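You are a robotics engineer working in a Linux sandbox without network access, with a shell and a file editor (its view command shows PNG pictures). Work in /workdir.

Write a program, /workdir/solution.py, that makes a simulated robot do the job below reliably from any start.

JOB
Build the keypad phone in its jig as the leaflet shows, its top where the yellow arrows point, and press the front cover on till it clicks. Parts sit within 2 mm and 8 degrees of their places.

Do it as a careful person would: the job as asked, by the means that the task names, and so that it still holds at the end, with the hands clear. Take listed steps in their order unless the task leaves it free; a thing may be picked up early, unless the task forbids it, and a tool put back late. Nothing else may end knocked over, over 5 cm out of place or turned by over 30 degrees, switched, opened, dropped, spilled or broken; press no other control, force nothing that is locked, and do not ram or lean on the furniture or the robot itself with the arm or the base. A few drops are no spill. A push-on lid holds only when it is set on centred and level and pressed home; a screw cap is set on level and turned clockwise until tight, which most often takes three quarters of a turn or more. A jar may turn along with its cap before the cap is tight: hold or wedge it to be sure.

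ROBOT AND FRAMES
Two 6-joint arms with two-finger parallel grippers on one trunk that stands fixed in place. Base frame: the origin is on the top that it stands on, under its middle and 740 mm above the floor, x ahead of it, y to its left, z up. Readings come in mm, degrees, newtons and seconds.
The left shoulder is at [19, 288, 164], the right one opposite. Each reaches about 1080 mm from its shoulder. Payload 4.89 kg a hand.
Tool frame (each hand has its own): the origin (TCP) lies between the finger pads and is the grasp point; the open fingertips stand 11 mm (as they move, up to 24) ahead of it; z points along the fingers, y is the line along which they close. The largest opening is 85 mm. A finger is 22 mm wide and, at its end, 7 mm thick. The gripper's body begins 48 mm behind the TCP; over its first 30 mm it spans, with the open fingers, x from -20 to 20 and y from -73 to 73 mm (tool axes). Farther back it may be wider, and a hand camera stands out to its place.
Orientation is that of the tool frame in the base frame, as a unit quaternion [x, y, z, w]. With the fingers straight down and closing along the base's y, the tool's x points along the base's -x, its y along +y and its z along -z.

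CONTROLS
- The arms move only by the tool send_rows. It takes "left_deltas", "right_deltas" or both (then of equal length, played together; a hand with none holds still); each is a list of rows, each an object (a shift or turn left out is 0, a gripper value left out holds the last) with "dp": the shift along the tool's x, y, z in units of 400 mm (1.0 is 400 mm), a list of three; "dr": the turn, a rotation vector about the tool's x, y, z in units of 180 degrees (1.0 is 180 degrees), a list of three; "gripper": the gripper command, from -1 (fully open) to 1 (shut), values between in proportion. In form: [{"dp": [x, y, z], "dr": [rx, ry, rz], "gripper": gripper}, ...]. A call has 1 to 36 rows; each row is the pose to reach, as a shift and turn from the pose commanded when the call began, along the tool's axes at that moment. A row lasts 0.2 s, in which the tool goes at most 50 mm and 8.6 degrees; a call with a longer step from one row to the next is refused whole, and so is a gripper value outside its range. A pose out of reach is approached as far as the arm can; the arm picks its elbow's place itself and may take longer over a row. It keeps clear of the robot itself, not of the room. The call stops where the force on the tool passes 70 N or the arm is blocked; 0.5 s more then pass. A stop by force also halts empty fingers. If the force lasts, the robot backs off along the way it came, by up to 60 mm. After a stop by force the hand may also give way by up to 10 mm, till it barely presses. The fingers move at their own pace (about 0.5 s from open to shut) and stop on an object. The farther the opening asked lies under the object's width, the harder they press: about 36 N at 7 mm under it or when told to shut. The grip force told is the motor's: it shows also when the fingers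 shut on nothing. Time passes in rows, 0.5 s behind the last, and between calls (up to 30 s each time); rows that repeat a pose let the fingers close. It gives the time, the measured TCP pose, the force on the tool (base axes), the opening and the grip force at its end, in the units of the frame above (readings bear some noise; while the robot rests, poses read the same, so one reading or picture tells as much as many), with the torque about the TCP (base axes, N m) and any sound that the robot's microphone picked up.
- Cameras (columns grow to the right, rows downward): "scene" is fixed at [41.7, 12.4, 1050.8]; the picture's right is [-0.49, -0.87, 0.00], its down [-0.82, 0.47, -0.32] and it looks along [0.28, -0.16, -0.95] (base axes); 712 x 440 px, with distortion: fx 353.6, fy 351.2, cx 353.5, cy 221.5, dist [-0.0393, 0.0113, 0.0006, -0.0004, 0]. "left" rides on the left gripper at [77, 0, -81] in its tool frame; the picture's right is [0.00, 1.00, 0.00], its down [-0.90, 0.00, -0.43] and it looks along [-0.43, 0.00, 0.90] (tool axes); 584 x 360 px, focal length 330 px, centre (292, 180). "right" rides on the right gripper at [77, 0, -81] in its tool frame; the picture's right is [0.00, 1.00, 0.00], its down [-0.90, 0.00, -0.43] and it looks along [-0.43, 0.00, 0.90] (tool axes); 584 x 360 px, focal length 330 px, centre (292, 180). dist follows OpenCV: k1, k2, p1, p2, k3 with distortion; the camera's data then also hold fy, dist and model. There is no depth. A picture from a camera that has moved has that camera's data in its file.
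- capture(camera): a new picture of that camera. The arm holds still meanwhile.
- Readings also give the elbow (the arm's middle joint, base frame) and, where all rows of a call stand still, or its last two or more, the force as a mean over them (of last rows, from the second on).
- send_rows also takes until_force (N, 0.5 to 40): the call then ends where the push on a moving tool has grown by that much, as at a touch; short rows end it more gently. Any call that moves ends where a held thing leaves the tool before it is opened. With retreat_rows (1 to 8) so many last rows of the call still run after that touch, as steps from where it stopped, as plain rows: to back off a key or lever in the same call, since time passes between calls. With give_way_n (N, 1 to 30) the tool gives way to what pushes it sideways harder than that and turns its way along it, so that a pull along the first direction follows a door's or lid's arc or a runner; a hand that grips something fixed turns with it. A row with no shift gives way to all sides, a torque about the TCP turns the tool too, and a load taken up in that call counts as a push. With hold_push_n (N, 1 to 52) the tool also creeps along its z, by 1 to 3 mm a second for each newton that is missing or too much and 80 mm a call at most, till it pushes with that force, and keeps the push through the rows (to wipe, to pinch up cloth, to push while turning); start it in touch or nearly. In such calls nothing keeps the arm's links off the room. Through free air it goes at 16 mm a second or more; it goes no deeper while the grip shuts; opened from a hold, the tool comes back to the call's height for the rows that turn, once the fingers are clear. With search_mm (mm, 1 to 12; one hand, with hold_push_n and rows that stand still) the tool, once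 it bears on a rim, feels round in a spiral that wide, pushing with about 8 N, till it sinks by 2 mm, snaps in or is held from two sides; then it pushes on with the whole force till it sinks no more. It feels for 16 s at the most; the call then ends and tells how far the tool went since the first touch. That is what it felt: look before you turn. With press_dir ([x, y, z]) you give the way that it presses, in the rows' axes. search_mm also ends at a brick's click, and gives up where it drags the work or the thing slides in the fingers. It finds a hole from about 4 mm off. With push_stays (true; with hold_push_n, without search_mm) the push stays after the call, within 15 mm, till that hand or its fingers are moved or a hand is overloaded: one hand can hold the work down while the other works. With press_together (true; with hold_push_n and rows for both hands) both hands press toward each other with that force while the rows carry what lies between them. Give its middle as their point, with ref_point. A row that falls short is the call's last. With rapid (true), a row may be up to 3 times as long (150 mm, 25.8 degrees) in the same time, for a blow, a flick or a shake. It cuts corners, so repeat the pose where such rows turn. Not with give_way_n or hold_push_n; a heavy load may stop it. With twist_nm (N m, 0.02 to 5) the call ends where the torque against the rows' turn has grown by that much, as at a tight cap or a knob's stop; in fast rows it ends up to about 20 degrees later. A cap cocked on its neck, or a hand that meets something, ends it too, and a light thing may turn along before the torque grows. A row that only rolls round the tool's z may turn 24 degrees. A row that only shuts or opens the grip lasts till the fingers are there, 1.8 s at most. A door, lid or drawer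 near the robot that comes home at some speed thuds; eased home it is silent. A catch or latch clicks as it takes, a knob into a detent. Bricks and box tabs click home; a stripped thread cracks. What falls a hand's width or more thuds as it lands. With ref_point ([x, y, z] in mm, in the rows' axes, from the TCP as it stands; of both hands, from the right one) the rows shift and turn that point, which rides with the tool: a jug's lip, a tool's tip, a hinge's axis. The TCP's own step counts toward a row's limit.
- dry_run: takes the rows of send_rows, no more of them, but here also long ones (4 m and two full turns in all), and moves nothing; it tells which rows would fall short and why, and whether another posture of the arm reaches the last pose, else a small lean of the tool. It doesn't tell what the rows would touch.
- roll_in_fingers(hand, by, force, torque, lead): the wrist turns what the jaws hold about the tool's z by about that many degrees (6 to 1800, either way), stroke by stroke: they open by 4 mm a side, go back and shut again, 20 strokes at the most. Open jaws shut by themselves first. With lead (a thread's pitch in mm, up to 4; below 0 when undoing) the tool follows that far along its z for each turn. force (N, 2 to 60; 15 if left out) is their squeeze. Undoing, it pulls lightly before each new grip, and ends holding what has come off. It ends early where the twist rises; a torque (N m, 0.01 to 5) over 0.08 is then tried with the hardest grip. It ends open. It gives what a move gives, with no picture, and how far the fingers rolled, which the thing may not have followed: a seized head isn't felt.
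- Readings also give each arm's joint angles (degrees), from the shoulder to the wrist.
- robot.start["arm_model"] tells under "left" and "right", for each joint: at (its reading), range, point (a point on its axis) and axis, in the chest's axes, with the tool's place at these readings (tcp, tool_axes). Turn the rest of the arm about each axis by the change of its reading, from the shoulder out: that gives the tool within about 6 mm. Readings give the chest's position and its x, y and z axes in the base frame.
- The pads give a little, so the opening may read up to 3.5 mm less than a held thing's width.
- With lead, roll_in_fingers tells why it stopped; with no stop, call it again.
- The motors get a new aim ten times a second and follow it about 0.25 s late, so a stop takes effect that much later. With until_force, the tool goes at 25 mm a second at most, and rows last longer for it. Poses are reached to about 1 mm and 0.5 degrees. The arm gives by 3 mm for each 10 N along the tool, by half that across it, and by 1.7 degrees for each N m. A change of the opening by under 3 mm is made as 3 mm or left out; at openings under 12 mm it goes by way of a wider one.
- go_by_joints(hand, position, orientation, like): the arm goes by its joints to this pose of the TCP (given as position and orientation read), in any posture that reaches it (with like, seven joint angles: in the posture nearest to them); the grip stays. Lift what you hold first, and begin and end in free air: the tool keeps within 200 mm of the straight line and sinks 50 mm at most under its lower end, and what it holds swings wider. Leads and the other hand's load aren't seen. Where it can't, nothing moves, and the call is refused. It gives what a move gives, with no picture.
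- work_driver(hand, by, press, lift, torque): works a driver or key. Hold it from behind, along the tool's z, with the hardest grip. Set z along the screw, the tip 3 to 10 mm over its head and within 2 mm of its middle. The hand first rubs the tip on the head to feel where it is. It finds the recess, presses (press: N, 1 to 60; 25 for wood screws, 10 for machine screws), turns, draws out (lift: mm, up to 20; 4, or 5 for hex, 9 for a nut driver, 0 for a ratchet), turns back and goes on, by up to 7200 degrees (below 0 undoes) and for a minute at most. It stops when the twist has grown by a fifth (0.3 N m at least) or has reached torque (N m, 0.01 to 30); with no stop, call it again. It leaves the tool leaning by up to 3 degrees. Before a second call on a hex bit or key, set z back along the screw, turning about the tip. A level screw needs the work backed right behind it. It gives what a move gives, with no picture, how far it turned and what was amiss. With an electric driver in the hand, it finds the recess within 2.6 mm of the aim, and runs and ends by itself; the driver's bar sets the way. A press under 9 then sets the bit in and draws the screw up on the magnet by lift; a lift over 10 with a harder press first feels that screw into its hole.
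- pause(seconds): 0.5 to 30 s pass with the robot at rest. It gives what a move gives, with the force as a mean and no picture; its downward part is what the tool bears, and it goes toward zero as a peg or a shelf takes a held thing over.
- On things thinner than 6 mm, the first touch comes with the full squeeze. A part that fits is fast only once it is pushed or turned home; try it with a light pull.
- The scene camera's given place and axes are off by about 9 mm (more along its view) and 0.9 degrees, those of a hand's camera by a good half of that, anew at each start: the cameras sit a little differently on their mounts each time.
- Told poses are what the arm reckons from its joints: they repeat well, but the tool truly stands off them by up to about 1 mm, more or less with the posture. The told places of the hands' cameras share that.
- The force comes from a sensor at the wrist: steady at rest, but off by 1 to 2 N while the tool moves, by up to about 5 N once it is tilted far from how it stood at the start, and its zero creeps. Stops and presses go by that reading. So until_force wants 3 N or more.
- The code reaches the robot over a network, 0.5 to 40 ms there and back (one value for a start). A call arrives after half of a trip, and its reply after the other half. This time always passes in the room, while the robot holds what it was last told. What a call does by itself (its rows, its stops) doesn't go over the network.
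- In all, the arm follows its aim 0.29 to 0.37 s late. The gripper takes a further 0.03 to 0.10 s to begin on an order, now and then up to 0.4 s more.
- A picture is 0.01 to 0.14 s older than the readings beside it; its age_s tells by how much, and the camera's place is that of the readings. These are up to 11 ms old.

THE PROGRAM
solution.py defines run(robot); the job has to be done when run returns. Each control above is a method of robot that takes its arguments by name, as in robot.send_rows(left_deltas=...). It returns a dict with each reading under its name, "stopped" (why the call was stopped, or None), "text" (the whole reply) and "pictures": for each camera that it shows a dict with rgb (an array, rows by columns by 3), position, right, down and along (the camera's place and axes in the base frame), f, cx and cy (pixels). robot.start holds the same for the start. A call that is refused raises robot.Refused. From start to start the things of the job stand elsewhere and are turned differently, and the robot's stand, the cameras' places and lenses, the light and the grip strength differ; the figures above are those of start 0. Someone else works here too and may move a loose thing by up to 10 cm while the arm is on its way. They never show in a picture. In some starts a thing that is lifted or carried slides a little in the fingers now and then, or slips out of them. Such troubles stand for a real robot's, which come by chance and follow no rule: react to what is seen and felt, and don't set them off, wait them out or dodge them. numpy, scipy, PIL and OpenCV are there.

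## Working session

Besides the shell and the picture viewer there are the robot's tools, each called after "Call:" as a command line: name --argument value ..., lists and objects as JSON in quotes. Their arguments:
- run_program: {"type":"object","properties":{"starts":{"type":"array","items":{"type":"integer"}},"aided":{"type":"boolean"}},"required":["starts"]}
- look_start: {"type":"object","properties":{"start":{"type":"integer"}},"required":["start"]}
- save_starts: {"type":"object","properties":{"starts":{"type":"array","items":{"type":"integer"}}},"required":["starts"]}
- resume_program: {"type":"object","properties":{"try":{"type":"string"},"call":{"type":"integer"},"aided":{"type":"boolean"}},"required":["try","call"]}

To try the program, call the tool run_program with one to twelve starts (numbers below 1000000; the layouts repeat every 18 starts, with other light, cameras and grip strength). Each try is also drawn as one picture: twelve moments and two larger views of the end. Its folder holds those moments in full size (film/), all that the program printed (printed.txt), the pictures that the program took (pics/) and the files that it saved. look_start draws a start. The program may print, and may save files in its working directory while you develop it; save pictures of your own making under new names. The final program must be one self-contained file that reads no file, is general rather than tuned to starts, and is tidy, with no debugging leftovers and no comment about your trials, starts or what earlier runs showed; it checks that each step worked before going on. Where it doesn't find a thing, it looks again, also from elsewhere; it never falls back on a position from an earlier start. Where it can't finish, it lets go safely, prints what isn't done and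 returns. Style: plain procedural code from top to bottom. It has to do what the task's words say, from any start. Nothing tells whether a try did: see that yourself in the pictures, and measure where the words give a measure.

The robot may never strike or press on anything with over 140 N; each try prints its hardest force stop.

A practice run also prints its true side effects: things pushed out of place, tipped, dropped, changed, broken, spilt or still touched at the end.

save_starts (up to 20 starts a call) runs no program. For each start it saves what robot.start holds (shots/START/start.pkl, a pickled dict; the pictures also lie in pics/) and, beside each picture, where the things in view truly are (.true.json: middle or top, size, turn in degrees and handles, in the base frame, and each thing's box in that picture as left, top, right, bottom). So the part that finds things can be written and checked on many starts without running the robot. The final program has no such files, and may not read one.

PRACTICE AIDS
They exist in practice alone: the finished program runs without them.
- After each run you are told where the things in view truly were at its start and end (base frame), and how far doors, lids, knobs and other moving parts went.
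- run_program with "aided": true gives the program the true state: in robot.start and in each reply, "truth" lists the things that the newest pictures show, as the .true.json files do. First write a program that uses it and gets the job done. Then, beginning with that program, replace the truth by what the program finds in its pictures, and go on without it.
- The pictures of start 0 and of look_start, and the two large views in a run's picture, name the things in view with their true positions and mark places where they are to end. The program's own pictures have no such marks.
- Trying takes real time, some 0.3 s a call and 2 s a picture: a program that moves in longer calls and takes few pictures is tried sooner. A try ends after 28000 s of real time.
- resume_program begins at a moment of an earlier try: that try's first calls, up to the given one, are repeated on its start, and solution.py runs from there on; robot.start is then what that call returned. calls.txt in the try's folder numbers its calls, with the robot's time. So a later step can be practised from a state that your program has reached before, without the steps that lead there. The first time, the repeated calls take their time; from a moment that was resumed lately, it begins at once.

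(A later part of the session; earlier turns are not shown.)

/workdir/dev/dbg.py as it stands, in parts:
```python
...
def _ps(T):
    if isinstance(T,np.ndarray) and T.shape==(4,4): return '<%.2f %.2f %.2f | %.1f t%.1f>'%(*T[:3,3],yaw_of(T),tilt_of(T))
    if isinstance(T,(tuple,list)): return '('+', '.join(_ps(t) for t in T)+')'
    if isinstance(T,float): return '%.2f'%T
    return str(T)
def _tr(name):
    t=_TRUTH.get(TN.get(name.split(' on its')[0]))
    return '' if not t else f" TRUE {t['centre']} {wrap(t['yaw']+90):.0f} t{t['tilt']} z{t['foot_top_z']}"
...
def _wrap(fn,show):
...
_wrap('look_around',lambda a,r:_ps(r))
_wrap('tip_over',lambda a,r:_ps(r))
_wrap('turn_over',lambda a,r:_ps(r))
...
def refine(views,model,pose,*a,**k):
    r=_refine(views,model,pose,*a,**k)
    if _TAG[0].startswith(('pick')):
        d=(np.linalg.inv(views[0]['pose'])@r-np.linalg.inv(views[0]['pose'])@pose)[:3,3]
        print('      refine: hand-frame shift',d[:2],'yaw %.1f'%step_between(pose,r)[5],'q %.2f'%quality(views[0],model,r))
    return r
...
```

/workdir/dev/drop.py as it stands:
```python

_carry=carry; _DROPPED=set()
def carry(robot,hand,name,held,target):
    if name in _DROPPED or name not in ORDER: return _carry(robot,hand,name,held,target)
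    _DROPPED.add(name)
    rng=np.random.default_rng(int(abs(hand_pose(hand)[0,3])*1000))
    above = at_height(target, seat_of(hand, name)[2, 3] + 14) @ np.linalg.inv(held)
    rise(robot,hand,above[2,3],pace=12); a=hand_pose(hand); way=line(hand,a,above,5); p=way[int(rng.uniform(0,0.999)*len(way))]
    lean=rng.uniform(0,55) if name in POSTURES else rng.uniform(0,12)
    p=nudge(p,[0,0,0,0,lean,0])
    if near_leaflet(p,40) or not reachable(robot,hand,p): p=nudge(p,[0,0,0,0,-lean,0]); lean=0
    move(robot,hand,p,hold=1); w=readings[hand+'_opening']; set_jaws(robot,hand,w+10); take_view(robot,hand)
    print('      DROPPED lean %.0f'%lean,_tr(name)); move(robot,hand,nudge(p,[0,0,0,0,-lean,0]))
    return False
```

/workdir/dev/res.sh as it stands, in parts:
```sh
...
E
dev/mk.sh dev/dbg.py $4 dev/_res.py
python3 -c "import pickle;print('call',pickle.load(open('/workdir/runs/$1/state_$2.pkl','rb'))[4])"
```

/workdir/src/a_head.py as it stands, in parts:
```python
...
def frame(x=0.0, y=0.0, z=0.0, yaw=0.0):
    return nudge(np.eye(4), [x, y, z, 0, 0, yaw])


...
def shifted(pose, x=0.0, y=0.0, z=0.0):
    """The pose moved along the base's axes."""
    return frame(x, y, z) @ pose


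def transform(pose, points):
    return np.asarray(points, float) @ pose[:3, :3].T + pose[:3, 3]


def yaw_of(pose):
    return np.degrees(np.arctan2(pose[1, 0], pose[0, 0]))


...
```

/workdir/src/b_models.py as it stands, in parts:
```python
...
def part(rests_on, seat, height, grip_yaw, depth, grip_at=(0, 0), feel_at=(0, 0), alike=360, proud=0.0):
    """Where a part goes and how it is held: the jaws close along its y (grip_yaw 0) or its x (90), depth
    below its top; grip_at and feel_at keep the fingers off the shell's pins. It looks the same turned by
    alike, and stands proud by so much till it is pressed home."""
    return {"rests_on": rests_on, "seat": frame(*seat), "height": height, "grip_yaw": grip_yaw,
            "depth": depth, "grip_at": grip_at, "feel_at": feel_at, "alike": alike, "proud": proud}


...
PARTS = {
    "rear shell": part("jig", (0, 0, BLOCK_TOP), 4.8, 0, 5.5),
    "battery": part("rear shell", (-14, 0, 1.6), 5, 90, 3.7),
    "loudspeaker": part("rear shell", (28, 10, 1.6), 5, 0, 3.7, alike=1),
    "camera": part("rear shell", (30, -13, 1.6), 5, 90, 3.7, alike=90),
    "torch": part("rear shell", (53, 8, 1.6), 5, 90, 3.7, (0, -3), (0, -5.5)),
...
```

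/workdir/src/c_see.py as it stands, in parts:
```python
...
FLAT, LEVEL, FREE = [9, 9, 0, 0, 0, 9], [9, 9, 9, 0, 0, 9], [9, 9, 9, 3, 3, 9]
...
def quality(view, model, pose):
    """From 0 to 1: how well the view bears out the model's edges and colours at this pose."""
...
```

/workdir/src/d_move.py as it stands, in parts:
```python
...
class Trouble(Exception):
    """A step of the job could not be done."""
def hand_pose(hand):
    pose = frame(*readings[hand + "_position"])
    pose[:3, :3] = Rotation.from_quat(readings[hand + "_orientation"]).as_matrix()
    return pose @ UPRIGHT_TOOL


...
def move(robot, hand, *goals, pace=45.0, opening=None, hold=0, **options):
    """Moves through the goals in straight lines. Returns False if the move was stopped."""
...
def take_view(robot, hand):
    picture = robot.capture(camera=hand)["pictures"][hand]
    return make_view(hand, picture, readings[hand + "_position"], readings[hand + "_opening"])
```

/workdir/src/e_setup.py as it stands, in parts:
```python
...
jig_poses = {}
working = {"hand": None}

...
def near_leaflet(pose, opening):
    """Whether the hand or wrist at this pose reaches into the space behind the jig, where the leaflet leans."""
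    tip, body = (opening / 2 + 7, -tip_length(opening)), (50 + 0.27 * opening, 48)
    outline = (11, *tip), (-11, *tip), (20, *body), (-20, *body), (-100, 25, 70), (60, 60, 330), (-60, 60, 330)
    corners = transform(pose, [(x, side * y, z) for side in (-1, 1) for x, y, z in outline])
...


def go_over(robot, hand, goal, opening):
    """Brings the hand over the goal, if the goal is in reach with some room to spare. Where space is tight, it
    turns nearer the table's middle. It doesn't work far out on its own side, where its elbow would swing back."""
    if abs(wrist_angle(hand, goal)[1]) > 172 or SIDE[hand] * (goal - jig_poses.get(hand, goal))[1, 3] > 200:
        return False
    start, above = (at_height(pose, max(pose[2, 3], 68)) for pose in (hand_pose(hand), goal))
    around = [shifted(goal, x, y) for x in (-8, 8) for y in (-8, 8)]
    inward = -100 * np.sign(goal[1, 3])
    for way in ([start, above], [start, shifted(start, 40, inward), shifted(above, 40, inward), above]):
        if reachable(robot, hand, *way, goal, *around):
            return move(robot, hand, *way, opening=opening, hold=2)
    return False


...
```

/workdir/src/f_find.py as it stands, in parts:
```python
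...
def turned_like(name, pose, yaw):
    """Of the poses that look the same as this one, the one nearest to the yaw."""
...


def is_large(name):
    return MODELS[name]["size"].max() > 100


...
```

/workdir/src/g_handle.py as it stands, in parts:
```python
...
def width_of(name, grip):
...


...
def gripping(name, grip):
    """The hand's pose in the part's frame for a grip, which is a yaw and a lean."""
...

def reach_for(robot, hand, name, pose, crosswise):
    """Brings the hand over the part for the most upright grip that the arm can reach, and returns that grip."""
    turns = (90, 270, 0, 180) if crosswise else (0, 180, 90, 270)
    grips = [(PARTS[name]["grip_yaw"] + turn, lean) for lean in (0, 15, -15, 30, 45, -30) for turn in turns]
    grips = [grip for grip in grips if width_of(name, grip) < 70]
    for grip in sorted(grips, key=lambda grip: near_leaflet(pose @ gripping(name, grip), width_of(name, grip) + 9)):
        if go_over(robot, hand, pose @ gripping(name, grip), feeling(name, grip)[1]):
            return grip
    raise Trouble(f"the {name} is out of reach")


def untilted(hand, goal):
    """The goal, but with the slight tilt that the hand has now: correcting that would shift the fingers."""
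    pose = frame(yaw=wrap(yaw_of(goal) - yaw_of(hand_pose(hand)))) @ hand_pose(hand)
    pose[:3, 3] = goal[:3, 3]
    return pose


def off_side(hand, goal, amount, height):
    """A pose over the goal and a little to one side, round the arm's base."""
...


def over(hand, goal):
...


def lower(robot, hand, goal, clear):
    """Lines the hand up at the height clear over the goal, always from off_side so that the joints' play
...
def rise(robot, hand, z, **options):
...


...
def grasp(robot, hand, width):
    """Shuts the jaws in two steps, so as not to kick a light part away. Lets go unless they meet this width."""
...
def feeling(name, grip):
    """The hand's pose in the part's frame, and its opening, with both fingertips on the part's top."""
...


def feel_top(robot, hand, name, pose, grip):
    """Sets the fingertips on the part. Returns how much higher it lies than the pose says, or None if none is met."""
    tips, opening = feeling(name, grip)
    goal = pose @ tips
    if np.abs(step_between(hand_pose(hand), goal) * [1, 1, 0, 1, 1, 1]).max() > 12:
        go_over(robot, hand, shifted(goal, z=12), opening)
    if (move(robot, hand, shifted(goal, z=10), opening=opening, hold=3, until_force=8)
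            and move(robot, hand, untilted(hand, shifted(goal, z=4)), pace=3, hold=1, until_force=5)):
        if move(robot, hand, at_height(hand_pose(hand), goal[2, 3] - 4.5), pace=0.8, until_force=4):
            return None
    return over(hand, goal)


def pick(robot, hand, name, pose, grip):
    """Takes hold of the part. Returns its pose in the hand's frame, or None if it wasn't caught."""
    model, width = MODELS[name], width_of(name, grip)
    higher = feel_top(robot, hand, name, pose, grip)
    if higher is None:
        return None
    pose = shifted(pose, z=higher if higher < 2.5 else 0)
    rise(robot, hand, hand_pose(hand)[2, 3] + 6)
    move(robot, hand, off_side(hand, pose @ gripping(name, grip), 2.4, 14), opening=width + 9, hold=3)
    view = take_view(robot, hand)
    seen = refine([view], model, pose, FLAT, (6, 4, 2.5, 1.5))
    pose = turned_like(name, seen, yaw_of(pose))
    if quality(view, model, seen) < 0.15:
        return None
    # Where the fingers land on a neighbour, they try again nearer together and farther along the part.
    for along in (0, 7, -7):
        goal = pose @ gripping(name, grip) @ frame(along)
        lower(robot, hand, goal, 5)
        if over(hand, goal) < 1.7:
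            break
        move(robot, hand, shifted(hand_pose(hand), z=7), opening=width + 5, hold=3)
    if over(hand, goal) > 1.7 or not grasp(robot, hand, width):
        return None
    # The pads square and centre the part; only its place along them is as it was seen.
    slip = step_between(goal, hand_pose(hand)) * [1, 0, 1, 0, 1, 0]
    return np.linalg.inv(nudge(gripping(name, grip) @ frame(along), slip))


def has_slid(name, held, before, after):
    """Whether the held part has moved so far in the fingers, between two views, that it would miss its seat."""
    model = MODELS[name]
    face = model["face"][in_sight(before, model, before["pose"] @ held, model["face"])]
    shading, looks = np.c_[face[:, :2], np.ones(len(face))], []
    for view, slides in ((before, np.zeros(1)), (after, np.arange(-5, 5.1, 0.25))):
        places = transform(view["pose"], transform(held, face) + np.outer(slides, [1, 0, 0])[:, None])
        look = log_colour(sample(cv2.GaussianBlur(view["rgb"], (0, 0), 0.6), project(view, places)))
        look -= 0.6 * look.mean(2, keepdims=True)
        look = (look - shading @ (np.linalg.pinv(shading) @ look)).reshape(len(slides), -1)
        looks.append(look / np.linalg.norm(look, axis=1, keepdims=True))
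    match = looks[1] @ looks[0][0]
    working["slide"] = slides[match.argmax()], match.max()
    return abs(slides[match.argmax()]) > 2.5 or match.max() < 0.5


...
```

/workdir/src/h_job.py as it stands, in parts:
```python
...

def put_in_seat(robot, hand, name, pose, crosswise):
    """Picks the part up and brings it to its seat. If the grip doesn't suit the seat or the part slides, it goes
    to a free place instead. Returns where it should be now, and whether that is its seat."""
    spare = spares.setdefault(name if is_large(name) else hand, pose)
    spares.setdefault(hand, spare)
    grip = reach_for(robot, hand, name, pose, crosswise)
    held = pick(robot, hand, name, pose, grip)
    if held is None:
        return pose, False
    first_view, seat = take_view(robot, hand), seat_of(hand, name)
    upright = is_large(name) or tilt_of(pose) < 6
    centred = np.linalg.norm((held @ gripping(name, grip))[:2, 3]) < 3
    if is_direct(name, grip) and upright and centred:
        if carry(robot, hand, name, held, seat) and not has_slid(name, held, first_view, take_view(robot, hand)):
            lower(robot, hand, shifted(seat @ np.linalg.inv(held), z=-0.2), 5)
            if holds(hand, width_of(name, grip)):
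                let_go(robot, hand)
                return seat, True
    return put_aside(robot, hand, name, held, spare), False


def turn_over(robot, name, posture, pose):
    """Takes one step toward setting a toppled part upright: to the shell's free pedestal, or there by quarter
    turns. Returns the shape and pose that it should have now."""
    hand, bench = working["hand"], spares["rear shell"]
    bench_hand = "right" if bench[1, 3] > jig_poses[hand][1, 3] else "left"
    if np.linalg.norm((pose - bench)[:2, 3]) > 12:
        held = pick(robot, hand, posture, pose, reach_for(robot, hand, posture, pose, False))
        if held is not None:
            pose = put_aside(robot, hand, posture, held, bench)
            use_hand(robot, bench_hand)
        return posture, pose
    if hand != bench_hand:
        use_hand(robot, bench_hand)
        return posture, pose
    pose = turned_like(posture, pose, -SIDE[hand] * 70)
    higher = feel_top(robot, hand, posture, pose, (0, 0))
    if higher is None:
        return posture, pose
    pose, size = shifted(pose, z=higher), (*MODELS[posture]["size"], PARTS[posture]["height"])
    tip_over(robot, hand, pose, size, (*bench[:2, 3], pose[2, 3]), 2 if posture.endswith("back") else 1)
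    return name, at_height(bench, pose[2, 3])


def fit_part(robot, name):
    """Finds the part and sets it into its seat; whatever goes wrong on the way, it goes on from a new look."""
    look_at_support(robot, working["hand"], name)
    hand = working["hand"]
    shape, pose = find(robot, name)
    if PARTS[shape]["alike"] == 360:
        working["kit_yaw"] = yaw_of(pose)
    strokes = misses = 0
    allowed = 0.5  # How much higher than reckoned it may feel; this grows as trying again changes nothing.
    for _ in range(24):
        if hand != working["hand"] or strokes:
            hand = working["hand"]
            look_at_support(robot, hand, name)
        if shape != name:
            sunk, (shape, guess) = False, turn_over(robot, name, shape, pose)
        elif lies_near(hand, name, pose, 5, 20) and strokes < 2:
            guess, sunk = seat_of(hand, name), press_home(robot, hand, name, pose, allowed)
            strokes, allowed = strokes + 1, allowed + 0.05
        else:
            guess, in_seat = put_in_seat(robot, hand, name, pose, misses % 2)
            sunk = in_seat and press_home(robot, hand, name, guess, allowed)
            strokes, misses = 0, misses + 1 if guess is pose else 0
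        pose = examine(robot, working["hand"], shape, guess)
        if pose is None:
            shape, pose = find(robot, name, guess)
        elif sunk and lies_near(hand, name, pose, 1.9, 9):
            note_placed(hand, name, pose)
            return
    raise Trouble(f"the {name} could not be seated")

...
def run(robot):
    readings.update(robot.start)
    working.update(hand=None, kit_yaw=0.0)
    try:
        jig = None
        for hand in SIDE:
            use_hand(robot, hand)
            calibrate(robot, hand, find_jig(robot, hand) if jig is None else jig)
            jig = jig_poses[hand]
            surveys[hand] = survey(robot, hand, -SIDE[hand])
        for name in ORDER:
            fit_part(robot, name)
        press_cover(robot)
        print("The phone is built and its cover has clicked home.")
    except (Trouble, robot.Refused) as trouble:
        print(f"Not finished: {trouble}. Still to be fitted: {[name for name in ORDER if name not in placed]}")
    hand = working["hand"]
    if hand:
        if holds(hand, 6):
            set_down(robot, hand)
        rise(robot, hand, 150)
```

View /workdir/runs/034_start37/film.png

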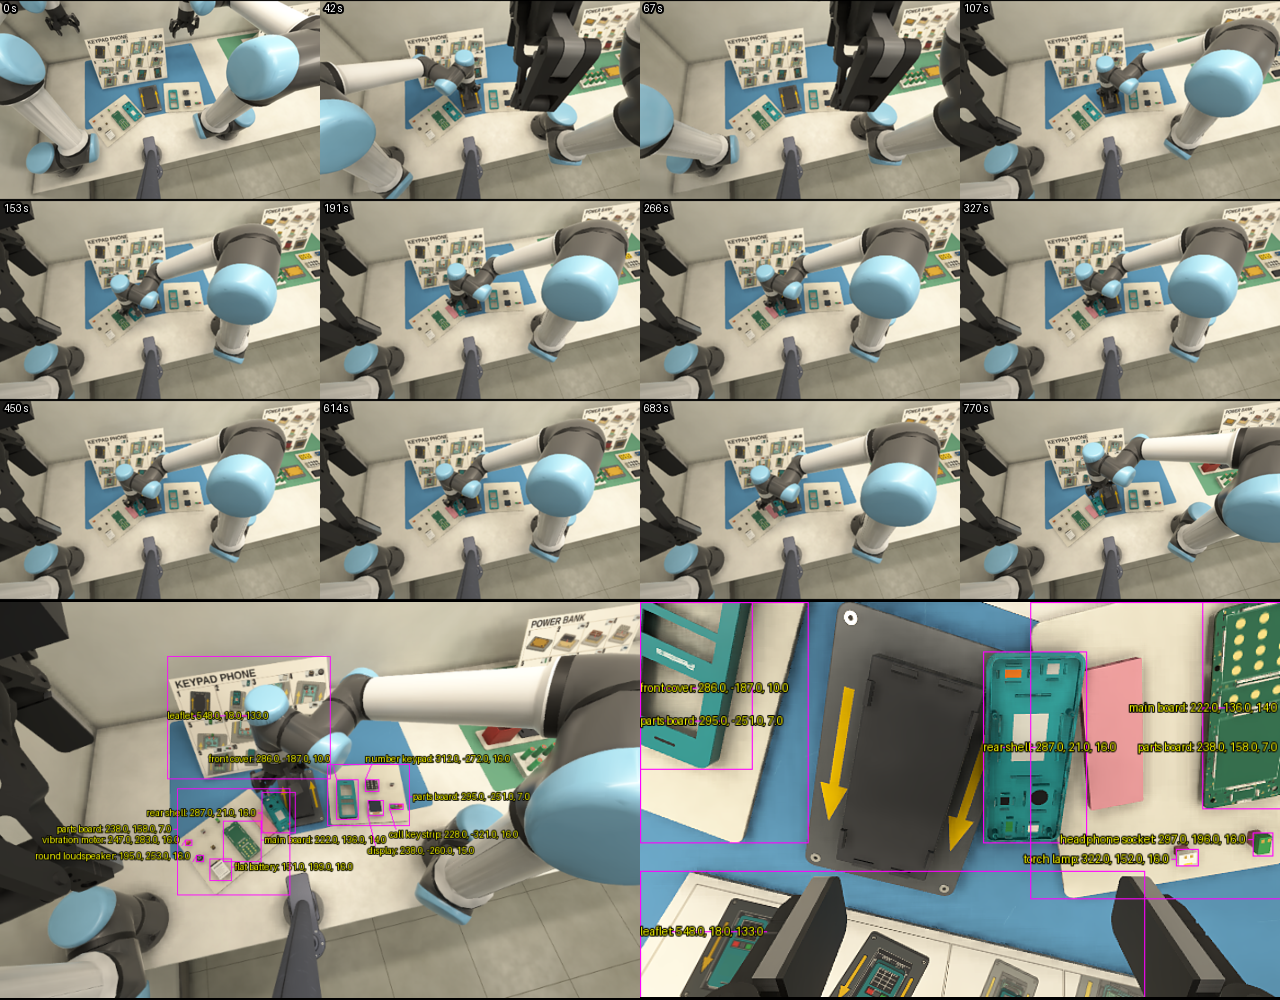

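```bash
cd /workdir; cat dev/p9.py; echo ------; cat dev/p10.py; echo -----; cat dev/t26.py; cat dev/st.py
```

```text
def fit_part(robot,name):
    hand='right'
    move(robot,hand,at_height(hand_pose(hand),90),frame(150,220,90))
    for nm,(x,y) in (('loudspeaker',(120,318)),('motor',(180,321)),('camera',(122,273))):
      for yaw in range(0,360,30):
        out=[]
        for lean in (0,15,30,45,-15,-30,-45):
            goal=frame(x,y,13)@gripping(nm,(yaw,lean))
            poses=[hand_pose(hand)]
            for g in (at_height(goal,80),goal): poses+=line(hand,poses[-1],g)[::-6][::-1]
            r=robot.dry_run(**{hand+'_deltas':rows_for(hand,poses[1:])})
            k=[a for a in r if 'short' in a]
            out.append('ok' if not k else 'X')
            if k and yaw in(0,90) and lean in(0,30) and nm=='loudspeaker': print(r['text'][:500])
        print(nm,yaw,out)
    raise Trouble('probe')
------

def fit_part(robot,name):
    hand='right'
    go_over(robot,hand,frame(175,-200,90,90),10)
    for lean in (60,66,70,73,76):
        g=fingers_at((175,-200,0),(90,lean),10)
        if not reachable(robot,hand,shifted(g,z=40),g): print('unreachable',lean); continue
        move(robot,hand,shifted(g,z=40),hold=3); f0=np.array(readings[hand+'_force']); t0=np.array(readings[hand+'_torque'])
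        move(robot,hand,shifted(g,z=-6),pace=1.5,until_force=6)
        corner=transform(hand_pose(hand),[11,0,-tip_length(10)])
        print('SUMMARY',lean,_ps(hand_pose(hand)),'corner',corner-(0,0,jig_poses[hand][2,3]),np.array(readings[hand+'_force'])-f0,np.array(readings[hand+'_torque'])-t0)
        move(robot,hand,shifted(g,z=40))
    raise Trouble('probe')
-----
from tl import *
import re
ims=[]
for f in sorted(glob.glob(sys.argv[1])):
    v=loadview(f); name=re.search(r'-(.*)\.pkl',f)[1].replace('_',' ').split(' on its')[0]
    t=[t for t in v['truth'] if t['name']==TN[name]]
    if not t: continue
    im=draw(v,[],sc=3,crop=(np.array(t[0]['centre']),int(sys.argv[2]))); cv2.putText(im,f.split('/')[-1][1:16],(2,12),0,0.45,(0,255,255),1); ims.append(im)
cv2.imwrite('/tmp/a.png',grid(ims,int(sys.argv[3])))
# statistics over logs: st.py 'runs/022*'
import sys,glob,re,collections,numpy as np
np.set_printoptions(precision=2,suppress=True,linewidth=200)
F=collections.defaultdict(list);P=collections.defaultdict(list);S=collections.defaultdict(list);E=collections.defaultdict(list);Q=collections.defaultdict(list)
for run in sorted(glob.glob(sys.argv[1])):
    L=open(run+'/log.txt').read(); ev=[]
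    for m in re.finditer(r'----------- (.*?)\n(.*?)(?=\[\d+\] -----------|\Z)',L,re.S):
        n,b=m.groups(); seq=''; state='pick'
        for l in b.split('\n'):
            k=re.match(r'\[\d+ v\d+\] (\w+) (.*)',l)
            if 'DROPPED' in l: seq+=' drop'+''.join(re.findall(r' (t\d+) ',l))
            if 'left the tool' in l: seq+=' DROP'
            elif 'stopped' in l: seq+=' STOP'
            if 'refine:' in l: Q[n].append(float(l.split()[-1]))
            if not k: continue
            f,r=k.groups()
            if f=='feel_top' and ' on its' not in r:
                v=r[len(n)+1:].split()[0]
                if v!='None' and state in('pick','press'): (P if state=='pick' else F)[n].append(float(v))
                if state!='pick' and n!='front cover' and (v=='None' or abs(float(v))>0.7 or state=='again'): seq+=' h'+v
                if state=='press': state='again'
                if n=='front cover' and state!='pick': seq+=' c'+v
            if f=='pick':
                state='press'
                if r.startswith('None'): seq+=' NOPICK'; state='pick'
            if f=='has_slid':
                x=re.match(r'(\w+) \((.*?), (.*?)\)',r); S[n].append((float(x[2]),float(x[3])))
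                if x[1]=='True': seq+=f' SLID({x[2]},{float(x[3]):.2f})'
            if f=='examine' and '-> None' in r: seq+=' unseen'
            if f=='look_around': seq+=' around'
            if f=='set_down': seq+=' aside'
            if f=='survey': seq+=' survey'
            if f=='tip_over': seq+=' TIP'
            if f=='reach_for':
                state='pick'; seq+=' G' if r.split()[1]=='0)' else ' G'+r.split()[1]
            if f=='note_placed': E[n].append([float(x) for x in re.search(r'\[(.*?)\]',r)[1].split()])
        if seq.strip()!='G' and not re.fullmatch(r' G c\S+',seq): ev.append(n+':'+seq)
    print(run.split('/')[-1],'OK' if 'The phone is' in L else 'FAIL '+''.join(re.findall('(?:Not fin|TROUBLE).{0,60}',L)),'|',' | '.join(ev))
if len(sys.argv)>2:
    for n in S:
        f=np.array(F[n]); s=np.array(S[n]); e=np.array(E[n] or [[0]*6])
        print(f'{n:17s} pickz {np.mean(P[n]):+.2f}/{np.std(P[n]):.2f} q{min(Q[n]):.2f} seatz {np.median(f):+.2f} [{f.min():+.1f} {f.max():+.1f}] slide {np.abs(s[:,0]).max():.2f} ncc {s[:,1].min():.2f} err mean {e.mean(0)[[0,1,2,5]]} max {abs(e).max(0)[[0,1,2,5]]}')
```

```bash
cd /workdir; ls runs | wc -l; for r in 018 019 020 021 022 023 025; do python3 dev/st.py "runs/$r*" 2>/dev/null | cut -c1-330; done; grep -h -i "slip\|slid" runs/0[12]*/printed.txt | head
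```

```text
68
021_start0 FAIL Not finished: the earpiece could not be seated. Still to be fitted: | rear shell: STOP | battery: | loudspeaker: | camera: | torch: STOP | headphone socket: | charging socket: | motor: | main board: | display: NOPICK NOPICK STOP | earpiece: NOPICK unseen STOP NOPICK unseen STOP NOPICK unseen STOP NOPICK unseen
021_start1 FAIL Not finished: the keypad could not be seated. Still to be fitted: [ | rear shell: STOP | battery: | loudspeaker: STOP | camera: | torch: | headphone socket: STOP | charging socket: STOP | motor: STOP | main board: | display: DROP | earpiece: | call key strip: | keypad:
021_start11 FAIL Not finished: the motor could not be seated. Still to be fitted: [' | rear shell: | battery: | loudspeaker: | camera: STOP | torch: | headphone socket: | charging socket: unseen STOP | motor: STOP STOP NOPICK STOP NOPICK STOP NOPICK
021_start17 FAIL Not finished: the display could not be seated. Still to be fitted:  | rear shell: | battery: | loudspeaker: | camera: | torch: | headphone socket: | charging socket: STOP | motor: | main board: STOP | display: NOPICK STOP
021_start3 FAIL Not finished: the front cover did not click. Still to be fitted: [] | rear shell: STOP | battery: STOP | loudspeaker: | camera: | torch: | headphone socket: | charging socket: STOP | motor: | main board: | display: STOP | earpiece: | call key strip: | keypad: STOP | front cover: STOP DROP
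021_start6 FAIL Not finished: the front cover did not click. Still to be fitted: [] | rear shell: | battery: | loudspeaker: | camera: | torch: STOP | headphone socket: | charging socket: STOP | motor: | main board: | display: NOPICK | earpiece: | call key strip: | keypad: | front cover: STOP STOP
022_start0 OK | rear shell: | battery: | loudspeaker: | camera: | torch: | headphone socket: NOPICK | charging socket: | motor: | main board: | display: | earpiece: | call key strip: h0.24 h1.59 h1.59 h1.69 h1.79 h0.29 | keypad: | front cover: c1.55 DROP
022_start1 OK | rear shell: | battery: | loudspeaker: | camera: | torch: SLID(1.50,0.45) SLID(1.50,0.60) h-1.26 SLID(2.75,0.46) SLID(1.25,0.53) | headphone socket: NOPICK | charging socket: | motor: SLID(-1.00,0.95) | main board: | display: | earpiece: DROP | call key strip: NOPICK | keypad: | front cover: c1.25 DROP
022_start11 OK | rear shell: | battery: | loudspeaker: | camera: | torch: | headphone socket: DROP | charging socket: unseen | motor: | main board: | display: | earpiece: DROP h-0.72 h-1.12 DROP h-1.15 | call key strip: h1.59 h1.39 h0.09 | keypad: | front cover: c1.35 DROP
022_start17 OK | rear shell: | battery: | loudspeaker: | camera: | torch: | headphone socket: | charging socket: unseen | motor: | main board: | display: | earpiece: DROP | call key strip: h1.29 h0.39 | keypad: | front cover: unseen unseen unseen unseen survey c1.65 DROP
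022_start3 OK | rear shell: | battery: | loudspeaker: | camera: | torch: | headphone socket: | charging socket: | motor: | main board: | display: h-0.70 h-0.64 h-0.80 h-0.70 h0.01 | earpiece: DROP h0.78 DROP h-0.72 h-0.82 h0.10 h-1.02 DROP h-0.92 DROP h-0.06 NOPICK | call key strip: | keypad: | front cover: c1.55 DROP
022_start6 OK | rear shell: | battery: | loudspeaker: | camera: | torch: | headphone socket: | charging socket: | motor: | main board: | display: | earpiece: DROP | call key strip: h1.49 h1.59 h0.29 | keypad: | front cover: c1.35 DROP
023_start2 FAIL Not finished: the jig was not found. Still to be fitted: ['rear she | 
023_start4 FAIL Not finished: the camera could not be seated. Still to be fitted: [ | rear shell: h3.05 h1.25 h1.65 h0.36 | battery: h2.02 h0.22 | loudspeaker: | camera: h1.77 h1.77 h-3.23 h0.47 DROP NOPICK NOPICK NOPICK NOPICK NOPICK
023_start5 FAIL Not finished: the front cover was not found. Still to be fitted: [' | rear shell: | battery: h2.12 h0.12 | loudspeaker: | camera: h2.07 h-0.23 | torch: | headphone socket: | charging socket: h1.77 h-0.23 | motor: h1.77 h-0.13 | main board: | display: h1.50 h-0.40 | earpiece: h0.77 h0.47 h-0.25 NOPICK NOPICK | cal
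023_start7 FAIL Not finished: the jig was not found. Still to be fitted: ['rear she | 
023_start8 FAIL Not finished: the headphone socket was not found. Still to be fitte | rear shell: | battery: h2.02 h0.12 | loudspeaker: h1.07 h1.27 h1.27 h1.57 h0.17 | camera: h1.57 h1.17 h1.37 h-0.44 NOPICK NOPICK | torch: h2.17 h0.07 | headphone socket: h1.97 h1.77 h1.77 unseen unseen unseen unseen survey unseen survey
023_start9 FAIL Not finished: the loudspeaker is out of reach. Still to be fitted:  | rear shell: h2.35 h0.75 h0.95 h2.16 h0.25 | battery: h2.12 h1.92 h0.22 | loudspeaker:
025_start2 FAIL Not finished: the torch was not found. Still to be fitted: ['torch' | torch: G DROP NOPICK unseen unseen around unseen unseen unseen survey unseen unseen survey unseen unseen around unseen unseen unseen around unseen around
025_start23 OK | front cover: G c1.25 c1.35 c1.25 DROP c9.05 DROP c6.75 DROP c3.35 DROP c-0.05
025_start27 FAIL Not finished: the camera was not found. Still to be fitted: ['camer | battery: G-15) aside G | loudspeaker: G30) NOPICK STOP G30) aside G | camera: G SLID(-1.50,0.92) DROP unseen around unseen survey survey around around around
025_start28 OK | battery: G DROP h2.52 h0.32 | loudspeaker: G h1.07 h1.37 h-0.13 | front cover: G c1.55 c1.35 c1.45 DROP c9.05 DROP c7.35 STOP c0.35
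025_start30 OK | loudspeaker: G h1.27 h1.57 h0.17 | headphone socket: G aside G | charging socket: unseen G aside G | motor: G aside G | front cover: G c1.25 c1.05 c1.05 DROP c8.75 DROP c6.65 DROP c3.65 c-0.75
025_start31 OK | front cover: G c1.55 c1.65 c1.65 c0.05
025_start32 OK | charging socket: unseen G | front cover: G c1.25 c1.25 c1.35 DROP c8.75 DROP c6.55 DROP c2.65 STOP c0.25
025_start33 OK | charging socket: unseen G | front cover: G c1.55 c1.35 DROP c0.35
025_start34 OK | camera: G SLID(-1.50,0.96) DROP G DROP unseen around G G aside G | display: G DROP G NOPICK G aside G | call key strip: G DROP unseen around G | front cover: G SLID(-1.50,0.79) aside G c1.65 c1.75 DROP c0.55
025_start7 FAIL Not finished: the front cover did not click home. Still to be fitte | charging socket: unseen G | earpiece: G h0.77 h0.97 h0.67 | front cover: G c1.35 c1.35 DROP c0.35 DROP c8.95 DROP c6.75 DROP c3.35 DROP c2.95
```

```bash
cd /workdir; grep -v "best_fit\|reach_for\|refine" runs/034_start35/log.txt | sed -n 5,48p | cut -c1-200; grep -h "pick <" runs/025*/log.txt | awk '{print $9,$10,$11,$12}' | sort -k2 -n | awk '{printf "%s ", $2}' | fold -w 200
```

```text
[109] ----------- rear shell
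[109 v31] look_at_support <0.00 0.00 0.00 | 0.0 t0.0> 
[115 v31] examine rear shell guess <238.96 149.40 13.79 | -25.0 t0.0> -> <238.42 150.11 13.03 | -24.9 t0.0>  TRUE [238.0, 150.0, 19.0] -25 t0 z[13.0, 24.0]
[120 v33] feel_top rear shell -0.18 F [0.4, 0.1, 1.3] TRUE [238.0, 150.0, 19.0] -25 t0 z[13.0, 24.0] 
[126 v34] lower err [-0.01  0.06 -0.54] yaw 0.01 F [0.2, 0.5, 0.5] 
[128 v33] pick <-0.03 0.00 -19.15 | 0.0 t0.2> opening 54.0 f 20.1  TRUE [238.0, 150.0, 19.0] -25 t0 z[13.0, 24.0]
      DROPPED lean 11  TRUE [285.0, 55.0, 20.0] -8 t26 z[0.0, 41.0]
[141 v36] examine rear shell guess <293.24 51.35 13.00 | -8.4 t0.0> -> <285.41 52.55 14.98 | -6.1 t23.2>  TRUE [285.0, 55.0, 20.0] -8 t26 z[0.0, 41.0]
[148 v38] feel_top rear shell 0.46 F [-0.3, -0.2, 1.4] TRUE [285.0, 55.0, 20.0] -8 t25 z[1.0, 40.0] 
[153 v39] lower err [0.11 0.92 2.1 ] yaw 0.24 F [-0.6, -0.6, 1.9] 
[159 v39] lower err [0.17 1.18 0.6 ] yaw 0.12 F [-0.3, 2.3, 5.9] 
[161 v38] pick <-7.47 0.00 -22.82 | 0.0 t0.3> opening 52.9 f 20.4  TRUE [285.0, 57.0, 20.0] -7 t25 z[0.0, 40.0]
      ! call 163 {'stopped': 'stopped in row 2 (right hand): the held thing left the tool; the commanded '} ([291.7  60.   53.8]) [[-0.6, 0.7, -0.5]]
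[169 v40] examine rear shell guess <284.58 51.75 13.00 | -6.0 t0.0> -> <284.23 54.64 14.84 | -6.8 t23.6>  TRUE [284.0, 57.0, 20.0] -8 t24 z[0.0, 40.0]
[176 v42] feel_top rear shell -0.04 F [-0.2, 0.1, 1.2] TRUE [284.0, 57.0, 20.0] -8 t24 z[0.0, 40.0] 
[182 v43] lower err [-0.08  0.46  3.47] yaw -0.32 F [-0.8, -0.9, 1.3] 
[189 v43] lower err [0.09 0.8  2.81] yaw 0.05 F [-0.7, -1.3, 1.9] 
[198 v43] lower err [0.26 0.42 4.13] yaw -0.18 F [-0.5, -0.2, 0.7] 
[199 v42] pick None opening 59.6 f 0.1  TRUE [284.0, 57.0, 20.0] -9 t24 z[0.0, 40.0]
[205 v43] examine rear shell guess <284.23 54.64 14.84 | -6.8 t23.6> -> <284.29 54.78 14.65 | -7.3 t23.4>  TRUE [284.0, 57.0, 20.0] -9 t24 z[0.0, 40.0]
[212 v45] feel_top rear shell -0.17 F [-0.7, 0.8, 0.5] TRUE [284.0, 57.0, 20.0] -9 t24 z[0.0, 40.0] 
[219 v46] lower err [0.16 0.91 3.49] yaw 0.21 F [-0.4, -0.9, 1.9] 
[225 v46] lower err [0.33 0.99 2.78] yaw -0.27 F [-1.3, -0.3, 0.9] 
[229 v46] lower err [0.38 0.62 4.  ] yaw 0.12 F [-0.6, -1.3, 1.3] 
[230 v45] pick None opening 59.1 f 0.1  TRUE [284.0, 57.0, 20.0] -9 t24 z[0.0, 40.0]
[236 v46] examine rear shell guess <284.29 54.78 14.65 | -7.3 t23.4> -> <283.95 54.78 14.65 | -7.6 t23.5>  TRUE [284.0, 57.0, 20.0] -9 t24 z[0.0, 40.0]
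[243 v48] feel_top rear shell 0.05 F [-0.8, 0.7, 1.1] TRUE [284.0, 57.0, 20.0] -9 t24 z[0.0, 40.0] 
[248 v49] lower err [0.06 0.2  3.57] yaw 0.03 F [-1.1, -0.6, 1.9] 
[254 v49] lower err [0.24 1.03 2.95] yaw 0.50 F [-1.2, -0.5, 1.6] 
[257 v49] lower err [0.28 0.58 3.89] yaw 0.27 F [-1.1, -0.3, 1.7] 
[258 v48] pick None opening 58.8 f 0.1  TRUE [284.0, 57.0, 20.0] -10 t24 z[0.0, 40.0]
[264 v49] examine rear shell guess <283.95 54.78 14.65 | -7.6 t23.5> -> <283.76 54.83 15.11 | -7.9 t23.4>  TRUE [284.0, 57.0, 20.0] -10 t24 z[0.0, 40.0]
[271 v51] feel_top rear shell -0.43 F [-0.6, 0.1, 0.7] TRUE [284.0, 57.0, 20.0] -10 t24 z[0.0, 40.0] 
[276 v52] lower err [0.32 0.65 3.84] yaw -0.24 F [-0.7, -0.5, 1.5] 
[280 v52] lower err [0.51 0.85 3.15] yaw -0.02 F [-1.0, -1.4, 1.5] 
[283 v52] lower err [0.33 0.55 4.03] yaw -0.11 F [-0.7, -0.6, 1.7] 
[284 v51] pick None opening 58.8 f 0.1  TRUE [283.0, 57.0, 20.0] -10 t24 z[0.0, 40.0]
[290 v52] examine rear shell guess <283.76 54.83 15.11 | -7.9 t23.4> -> <283.54 54.84 14.90 | -8.4 t23.4>  TRUE [283.0, 57.0, 20.0] -10 t24 z[0.0, 40.0]
[297 v54] feel_top rear shell -0.53 F [-0.6, 0.3, 1.1] TRUE [283.0, 57.0, 20.0] -10 t24 z[0.0, 40.0] 
[303 v55] lower err [ 0.22 -0.05  4.15] yaw -0.41 F [-0.9, -0.3, 1.6] 
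[310 v55] lower err [0.32 0.17 3.35] yaw -0.31 F [-1.3, -0.9, 1.2] 
[314 v55] lower err [-0.07  0.32  4.65] yaw 0.16 F [-1.1, -0.7, 1.3] 
[315 v54] pick None opening 59.6 f 0.0  TRUE [283.0, 57.0, 20.0] -11 t24 z[0.0, 40.0]
[321 v55] examine rear shell guess <283.54 54.84 14.90 | -8.4 t23.4> -> <283.50 55.13 14.29 | -9.1 t23.3>  TRUE [283.0, 57.0, 20.0] -11 t24 z[0.0, 40.0]
opening opening opening opening opening opening opening opening opening opening opening opening opening opening opening opening opening opening opening opening opening opening opening opening opening 
opening opening opening opening opening opening opening opening opening opening opening opening opening opening opening opening opening opening opening opening opening opening opening opening opening 
opening opening opening opening opening opening opening opening opening opening opening opening opening opening opening opening opening opening opening opening opening opening opening opening opening 
opening opening opening opening opening opening opening opening opening opening opening opening opening opening opening opening opening opening opening opening opening opening opening opening opening 
opening opening opening opening opening opening opening opening opening opening opening opening opening opening opening opening opening opening opening opening opening opening opening opening opening 
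opening opening opening opening opening opening opening opening 
```

View /workdir/runs/034_start35/film.png

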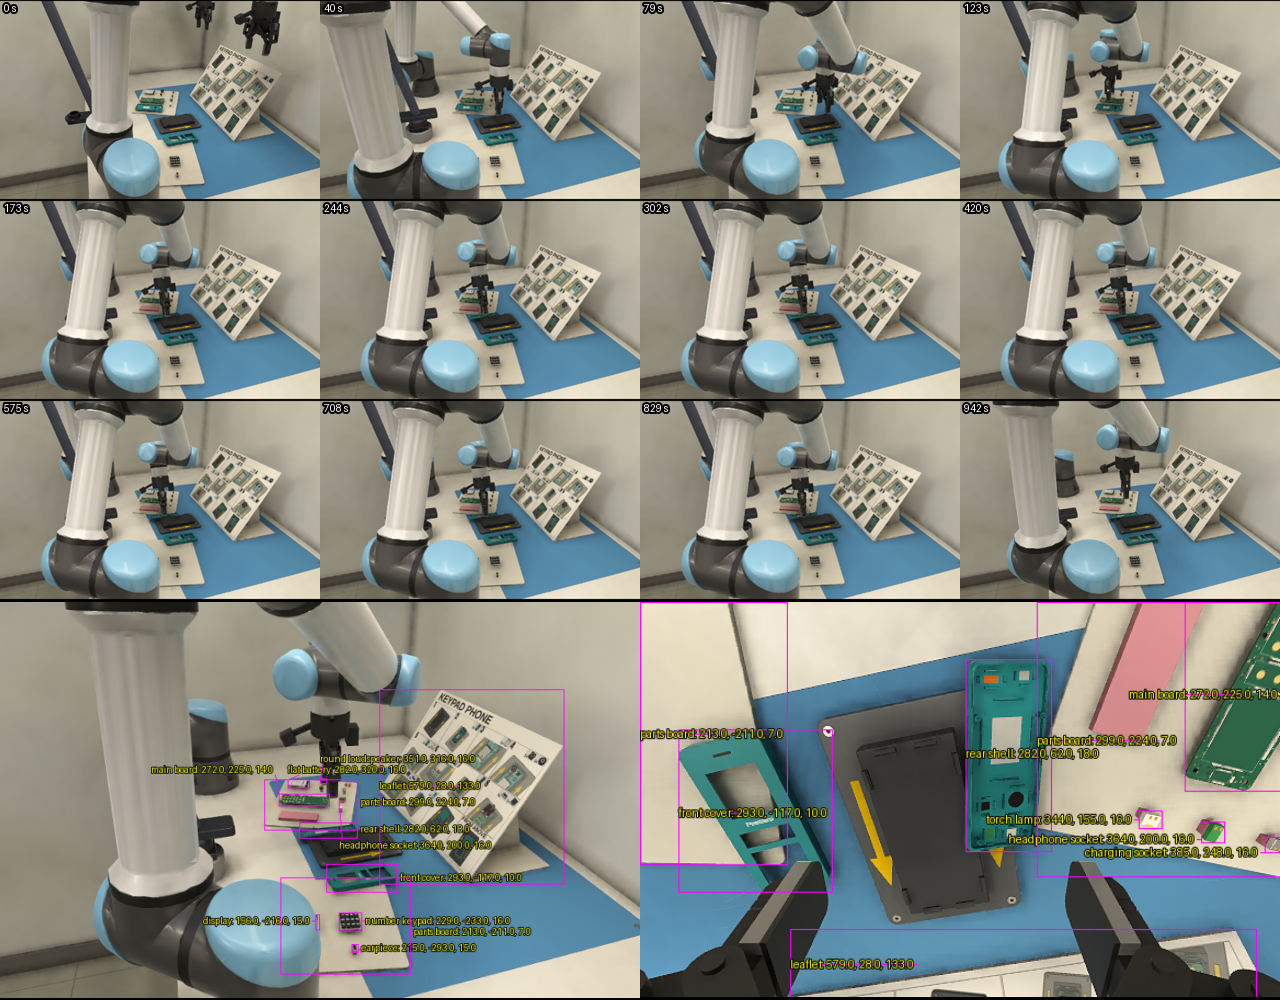

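```bash
cd /workdir; cp -r src src_v34; python3 - <<'E'
import re
p='src/g_handle.py'; s=open(p).read()
old=s[s.index('def reach_for('):s.index('def untilted(')]
new='''def reach_for(robot, hand, name, pose, variation):
    """Brings the hand over the part for the most upright grip that the arm can reach, and returns that grip.
    Each variation favours another yaw."""
    turns = sorted(range(0, 360, 30 if PARTS[name]["alike"] == 1 else 90), key=lambda turn: (turn - 75 * variation) % 180)
    grips = [(PARTS[name]["grip_yaw"] + turn, lean) for lean in (0, 15, -15, 30, 45, -30) for turn in turns]
    grips = [grip for grip in grips if width_of(name, grip) < 70]
    grips.sort(key=lambda grip: near_leaflet(pose @ gripping(name, grip), width_of(name, grip) + 9))
    for margin, grip in product((8, 3, 0), grips):
        if go_over(robot, hand, pose @ gripping(name, grip), feeling(name, grip)[1], margin):
            return grip
    raise Trouble(f"the {name} is out of reach")


'''
s=s.replace(old,new)
old=s[s.index('    move(robot, hand, off_side(hand, pose @ gripping(name, grip), 2.4, 14)'):s.index('    # The pads square')]
new='''    move(robot, hand, off_side(hand, pose @ gripping(name, grip), 2.4, 14), opening=width + 9, hold=3, until_force=10)
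    view = take_view(robot, hand)
    seen = refine([view], model, pose, FLAT, (6, 4, 2.5, 1.5))
    pose = turned_like(name, seen, yaw_of(pose))
    if quality(view, model, seen) < 0.15:
        return None
    # Where the fingers land on a neighbour, they try again nearer together and farther along the part.
    leeway, alongs = (2.3, (0, 20, -20, 40, -40)) if is_large(name) else (1.7, (0, 7, -7))
    for along in alongs:
        goal = pose @ gripping(name, grip) @ frame(along)
        if along == 0 or go_over(robot, hand, goal, width + 5, 0):
            lower(robot, hand, goal, 5)
            if over(hand, goal) < leeway:
                break
    else:
        return None
    if not grasp(robot, hand, width):
        return None
'''
s=s.replace(old,new)
s=s.replace('''def has_slid(''','''def drag(robot, hand, name, pose, grip, heading):
    """Draws the part a little way along its support, with the fingertips on its top."""
    if feel_top(robot, hand, name, pose, grip) is not None:
        pressed = shifted(hand_pose(hand), z=-1.2)
        way = transform(frame(yaw=heading), [20 if is_large(name) else 12, 0, 0])
        move(robot, hand, pressed, shifted(pressed, *way), pace=2, hold=1, until_force=12)


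def take(robot, hand, name, pose):
    """Returns a grip and the part's pose in the hand, which is None after a miss. The grip changes with each
    miss, and after every second one the part is drawn away from whatever hinders the fingers."""
    misses = working["misses"]
    grip = reach_for(robot, hand, name, pose, misses)
    held = pick(robot, hand, name, pose, grip)
    working["misses"] = misses + 1 if held is None else 0
    if held is None and misses % 2:
        drag(robot, hand, name, pose, grip, yaw_of(pose) + 90 + 68 * (misses - 1))
    return grip, held


def has_slid(''')
open(p,'w').write(s)

p='src/e_setup.py'; s=open(p).read()
s=s.replace('''def go_over(robot, hand, goal, opening):
    """Brings the hand over the goal, if the goal is in reach with some room to spare.''','''def go_over(robot, hand, goal, opening, margin=8):
    """Brings the hand over the goal, if the goal is in reach with this margin to spare.''')
s=s.replace("for x in (-8, 8) for y in (-8, 8)]","for x in (-margin, margin) for y in (-margin, margin)]")
s=s.replace('working = {"hand": None}','working = {"hand": None, "kit_yaw": 0.0, "misses": 0}')
open(p,'w').write(s)

p='src/h_job.py'; s=open(p).read()
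s=s.replace("def put_in_seat(robot, hand, name, pose, crosswise):","def put_in_seat(robot, hand, name, pose):")
s=s.replace('''    grip = reach_for(robot, hand, name, pose, crosswise)
    held = pick(robot, hand, name, pose, grip)
''','''    grip, held = take(robot, hand, name, pose)
''')
s=s.replace("held = pick(robot, hand, posture, pose, reach_for(robot, hand, posture, pose, False))","_, held = take(robot, hand, posture, pose)")
s=s.replace("    strokes = misses = 0\n","    strokes = 0\n")
s=s.replace("put_in_seat(robot, hand, name, pose, misses % 2)","put_in_seat(robot, hand, name, pose)")
s=s.replace("strokes, misses = 0, misses + 1 if guess is pose else 0","strokes = 0")
s=s.replace("for _ in range(24):","for _ in range(30):")
s=s.replace('''    working.update(hand=None, kit_yaw=0.0)
''','')
open(p,'w').write(s)
p='src/g_handle.py'; s=open(p).read()
s=s.replace('''        go_over(robot, hand, shifted(goal, z=12), opening)''','''        go_over(robot, hand, shifted(goal, z=12), opening, 0)''')
open(p,'w').write(s)
p='dev/dbg.py'; s=open(p).read()
s=s.replace("_wrap('tip_over'","_wrap('drag',lambda a,r:f'heading {a[5]:.0f} {_ps(hand_pose(a[1]))}'+_tr(a[2]))\n_wrap('tip_over'")
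open(p,'w').write(s)
p='dev/st.py'; s=open(p).read()
s=s.replace("            if f=='tip_over'","            if f=='drag': seq+=' DRAG'\n            if f=='tip_over'")
open(p,'w').write(s)
E
dev/mk.sh dev/dbg.py dev/drop.py; grep -n "crosswise" src/*.py
```

```text
1306 solution.py
```

```bash
cd /workdir; python3 - <<'E'
p='src/g_handle.py'; s=open(p).read()
s=s.replace('''on its top."""
    if feel_top(robot, hand, name, pose, grip) is not None:''','''on its top."""
    rise(robot, hand, 68)
    if feel_top(robot, hand, name, pose, grip) is not None:''')
open(p,'w').write(s)
E
dev/mk.sh dev/dbg.py dev/drop.py; grep -n -A8 "^def drag" solution.py
```

```text
1307 solution.py
956:def drag(robot, hand, name, pose, grip, heading):
957-    """Draws the part a little way along its support, with the fingertips on its top."""
958-    rise(robot, hand, 68)
959-    if feel_top(robot, hand, name, pose, grip) is not None:
960-        pressed = shifted(hand_pose(hand), z=-1.2)
961-        way = transform(frame(yaw=heading), [20 if is_large(name) else 12, 0, 0])
962-        move(robot, hand, pressed, shifted(pressed, *way), pace=2, hold=1, until_force=12)
963-
964-
```

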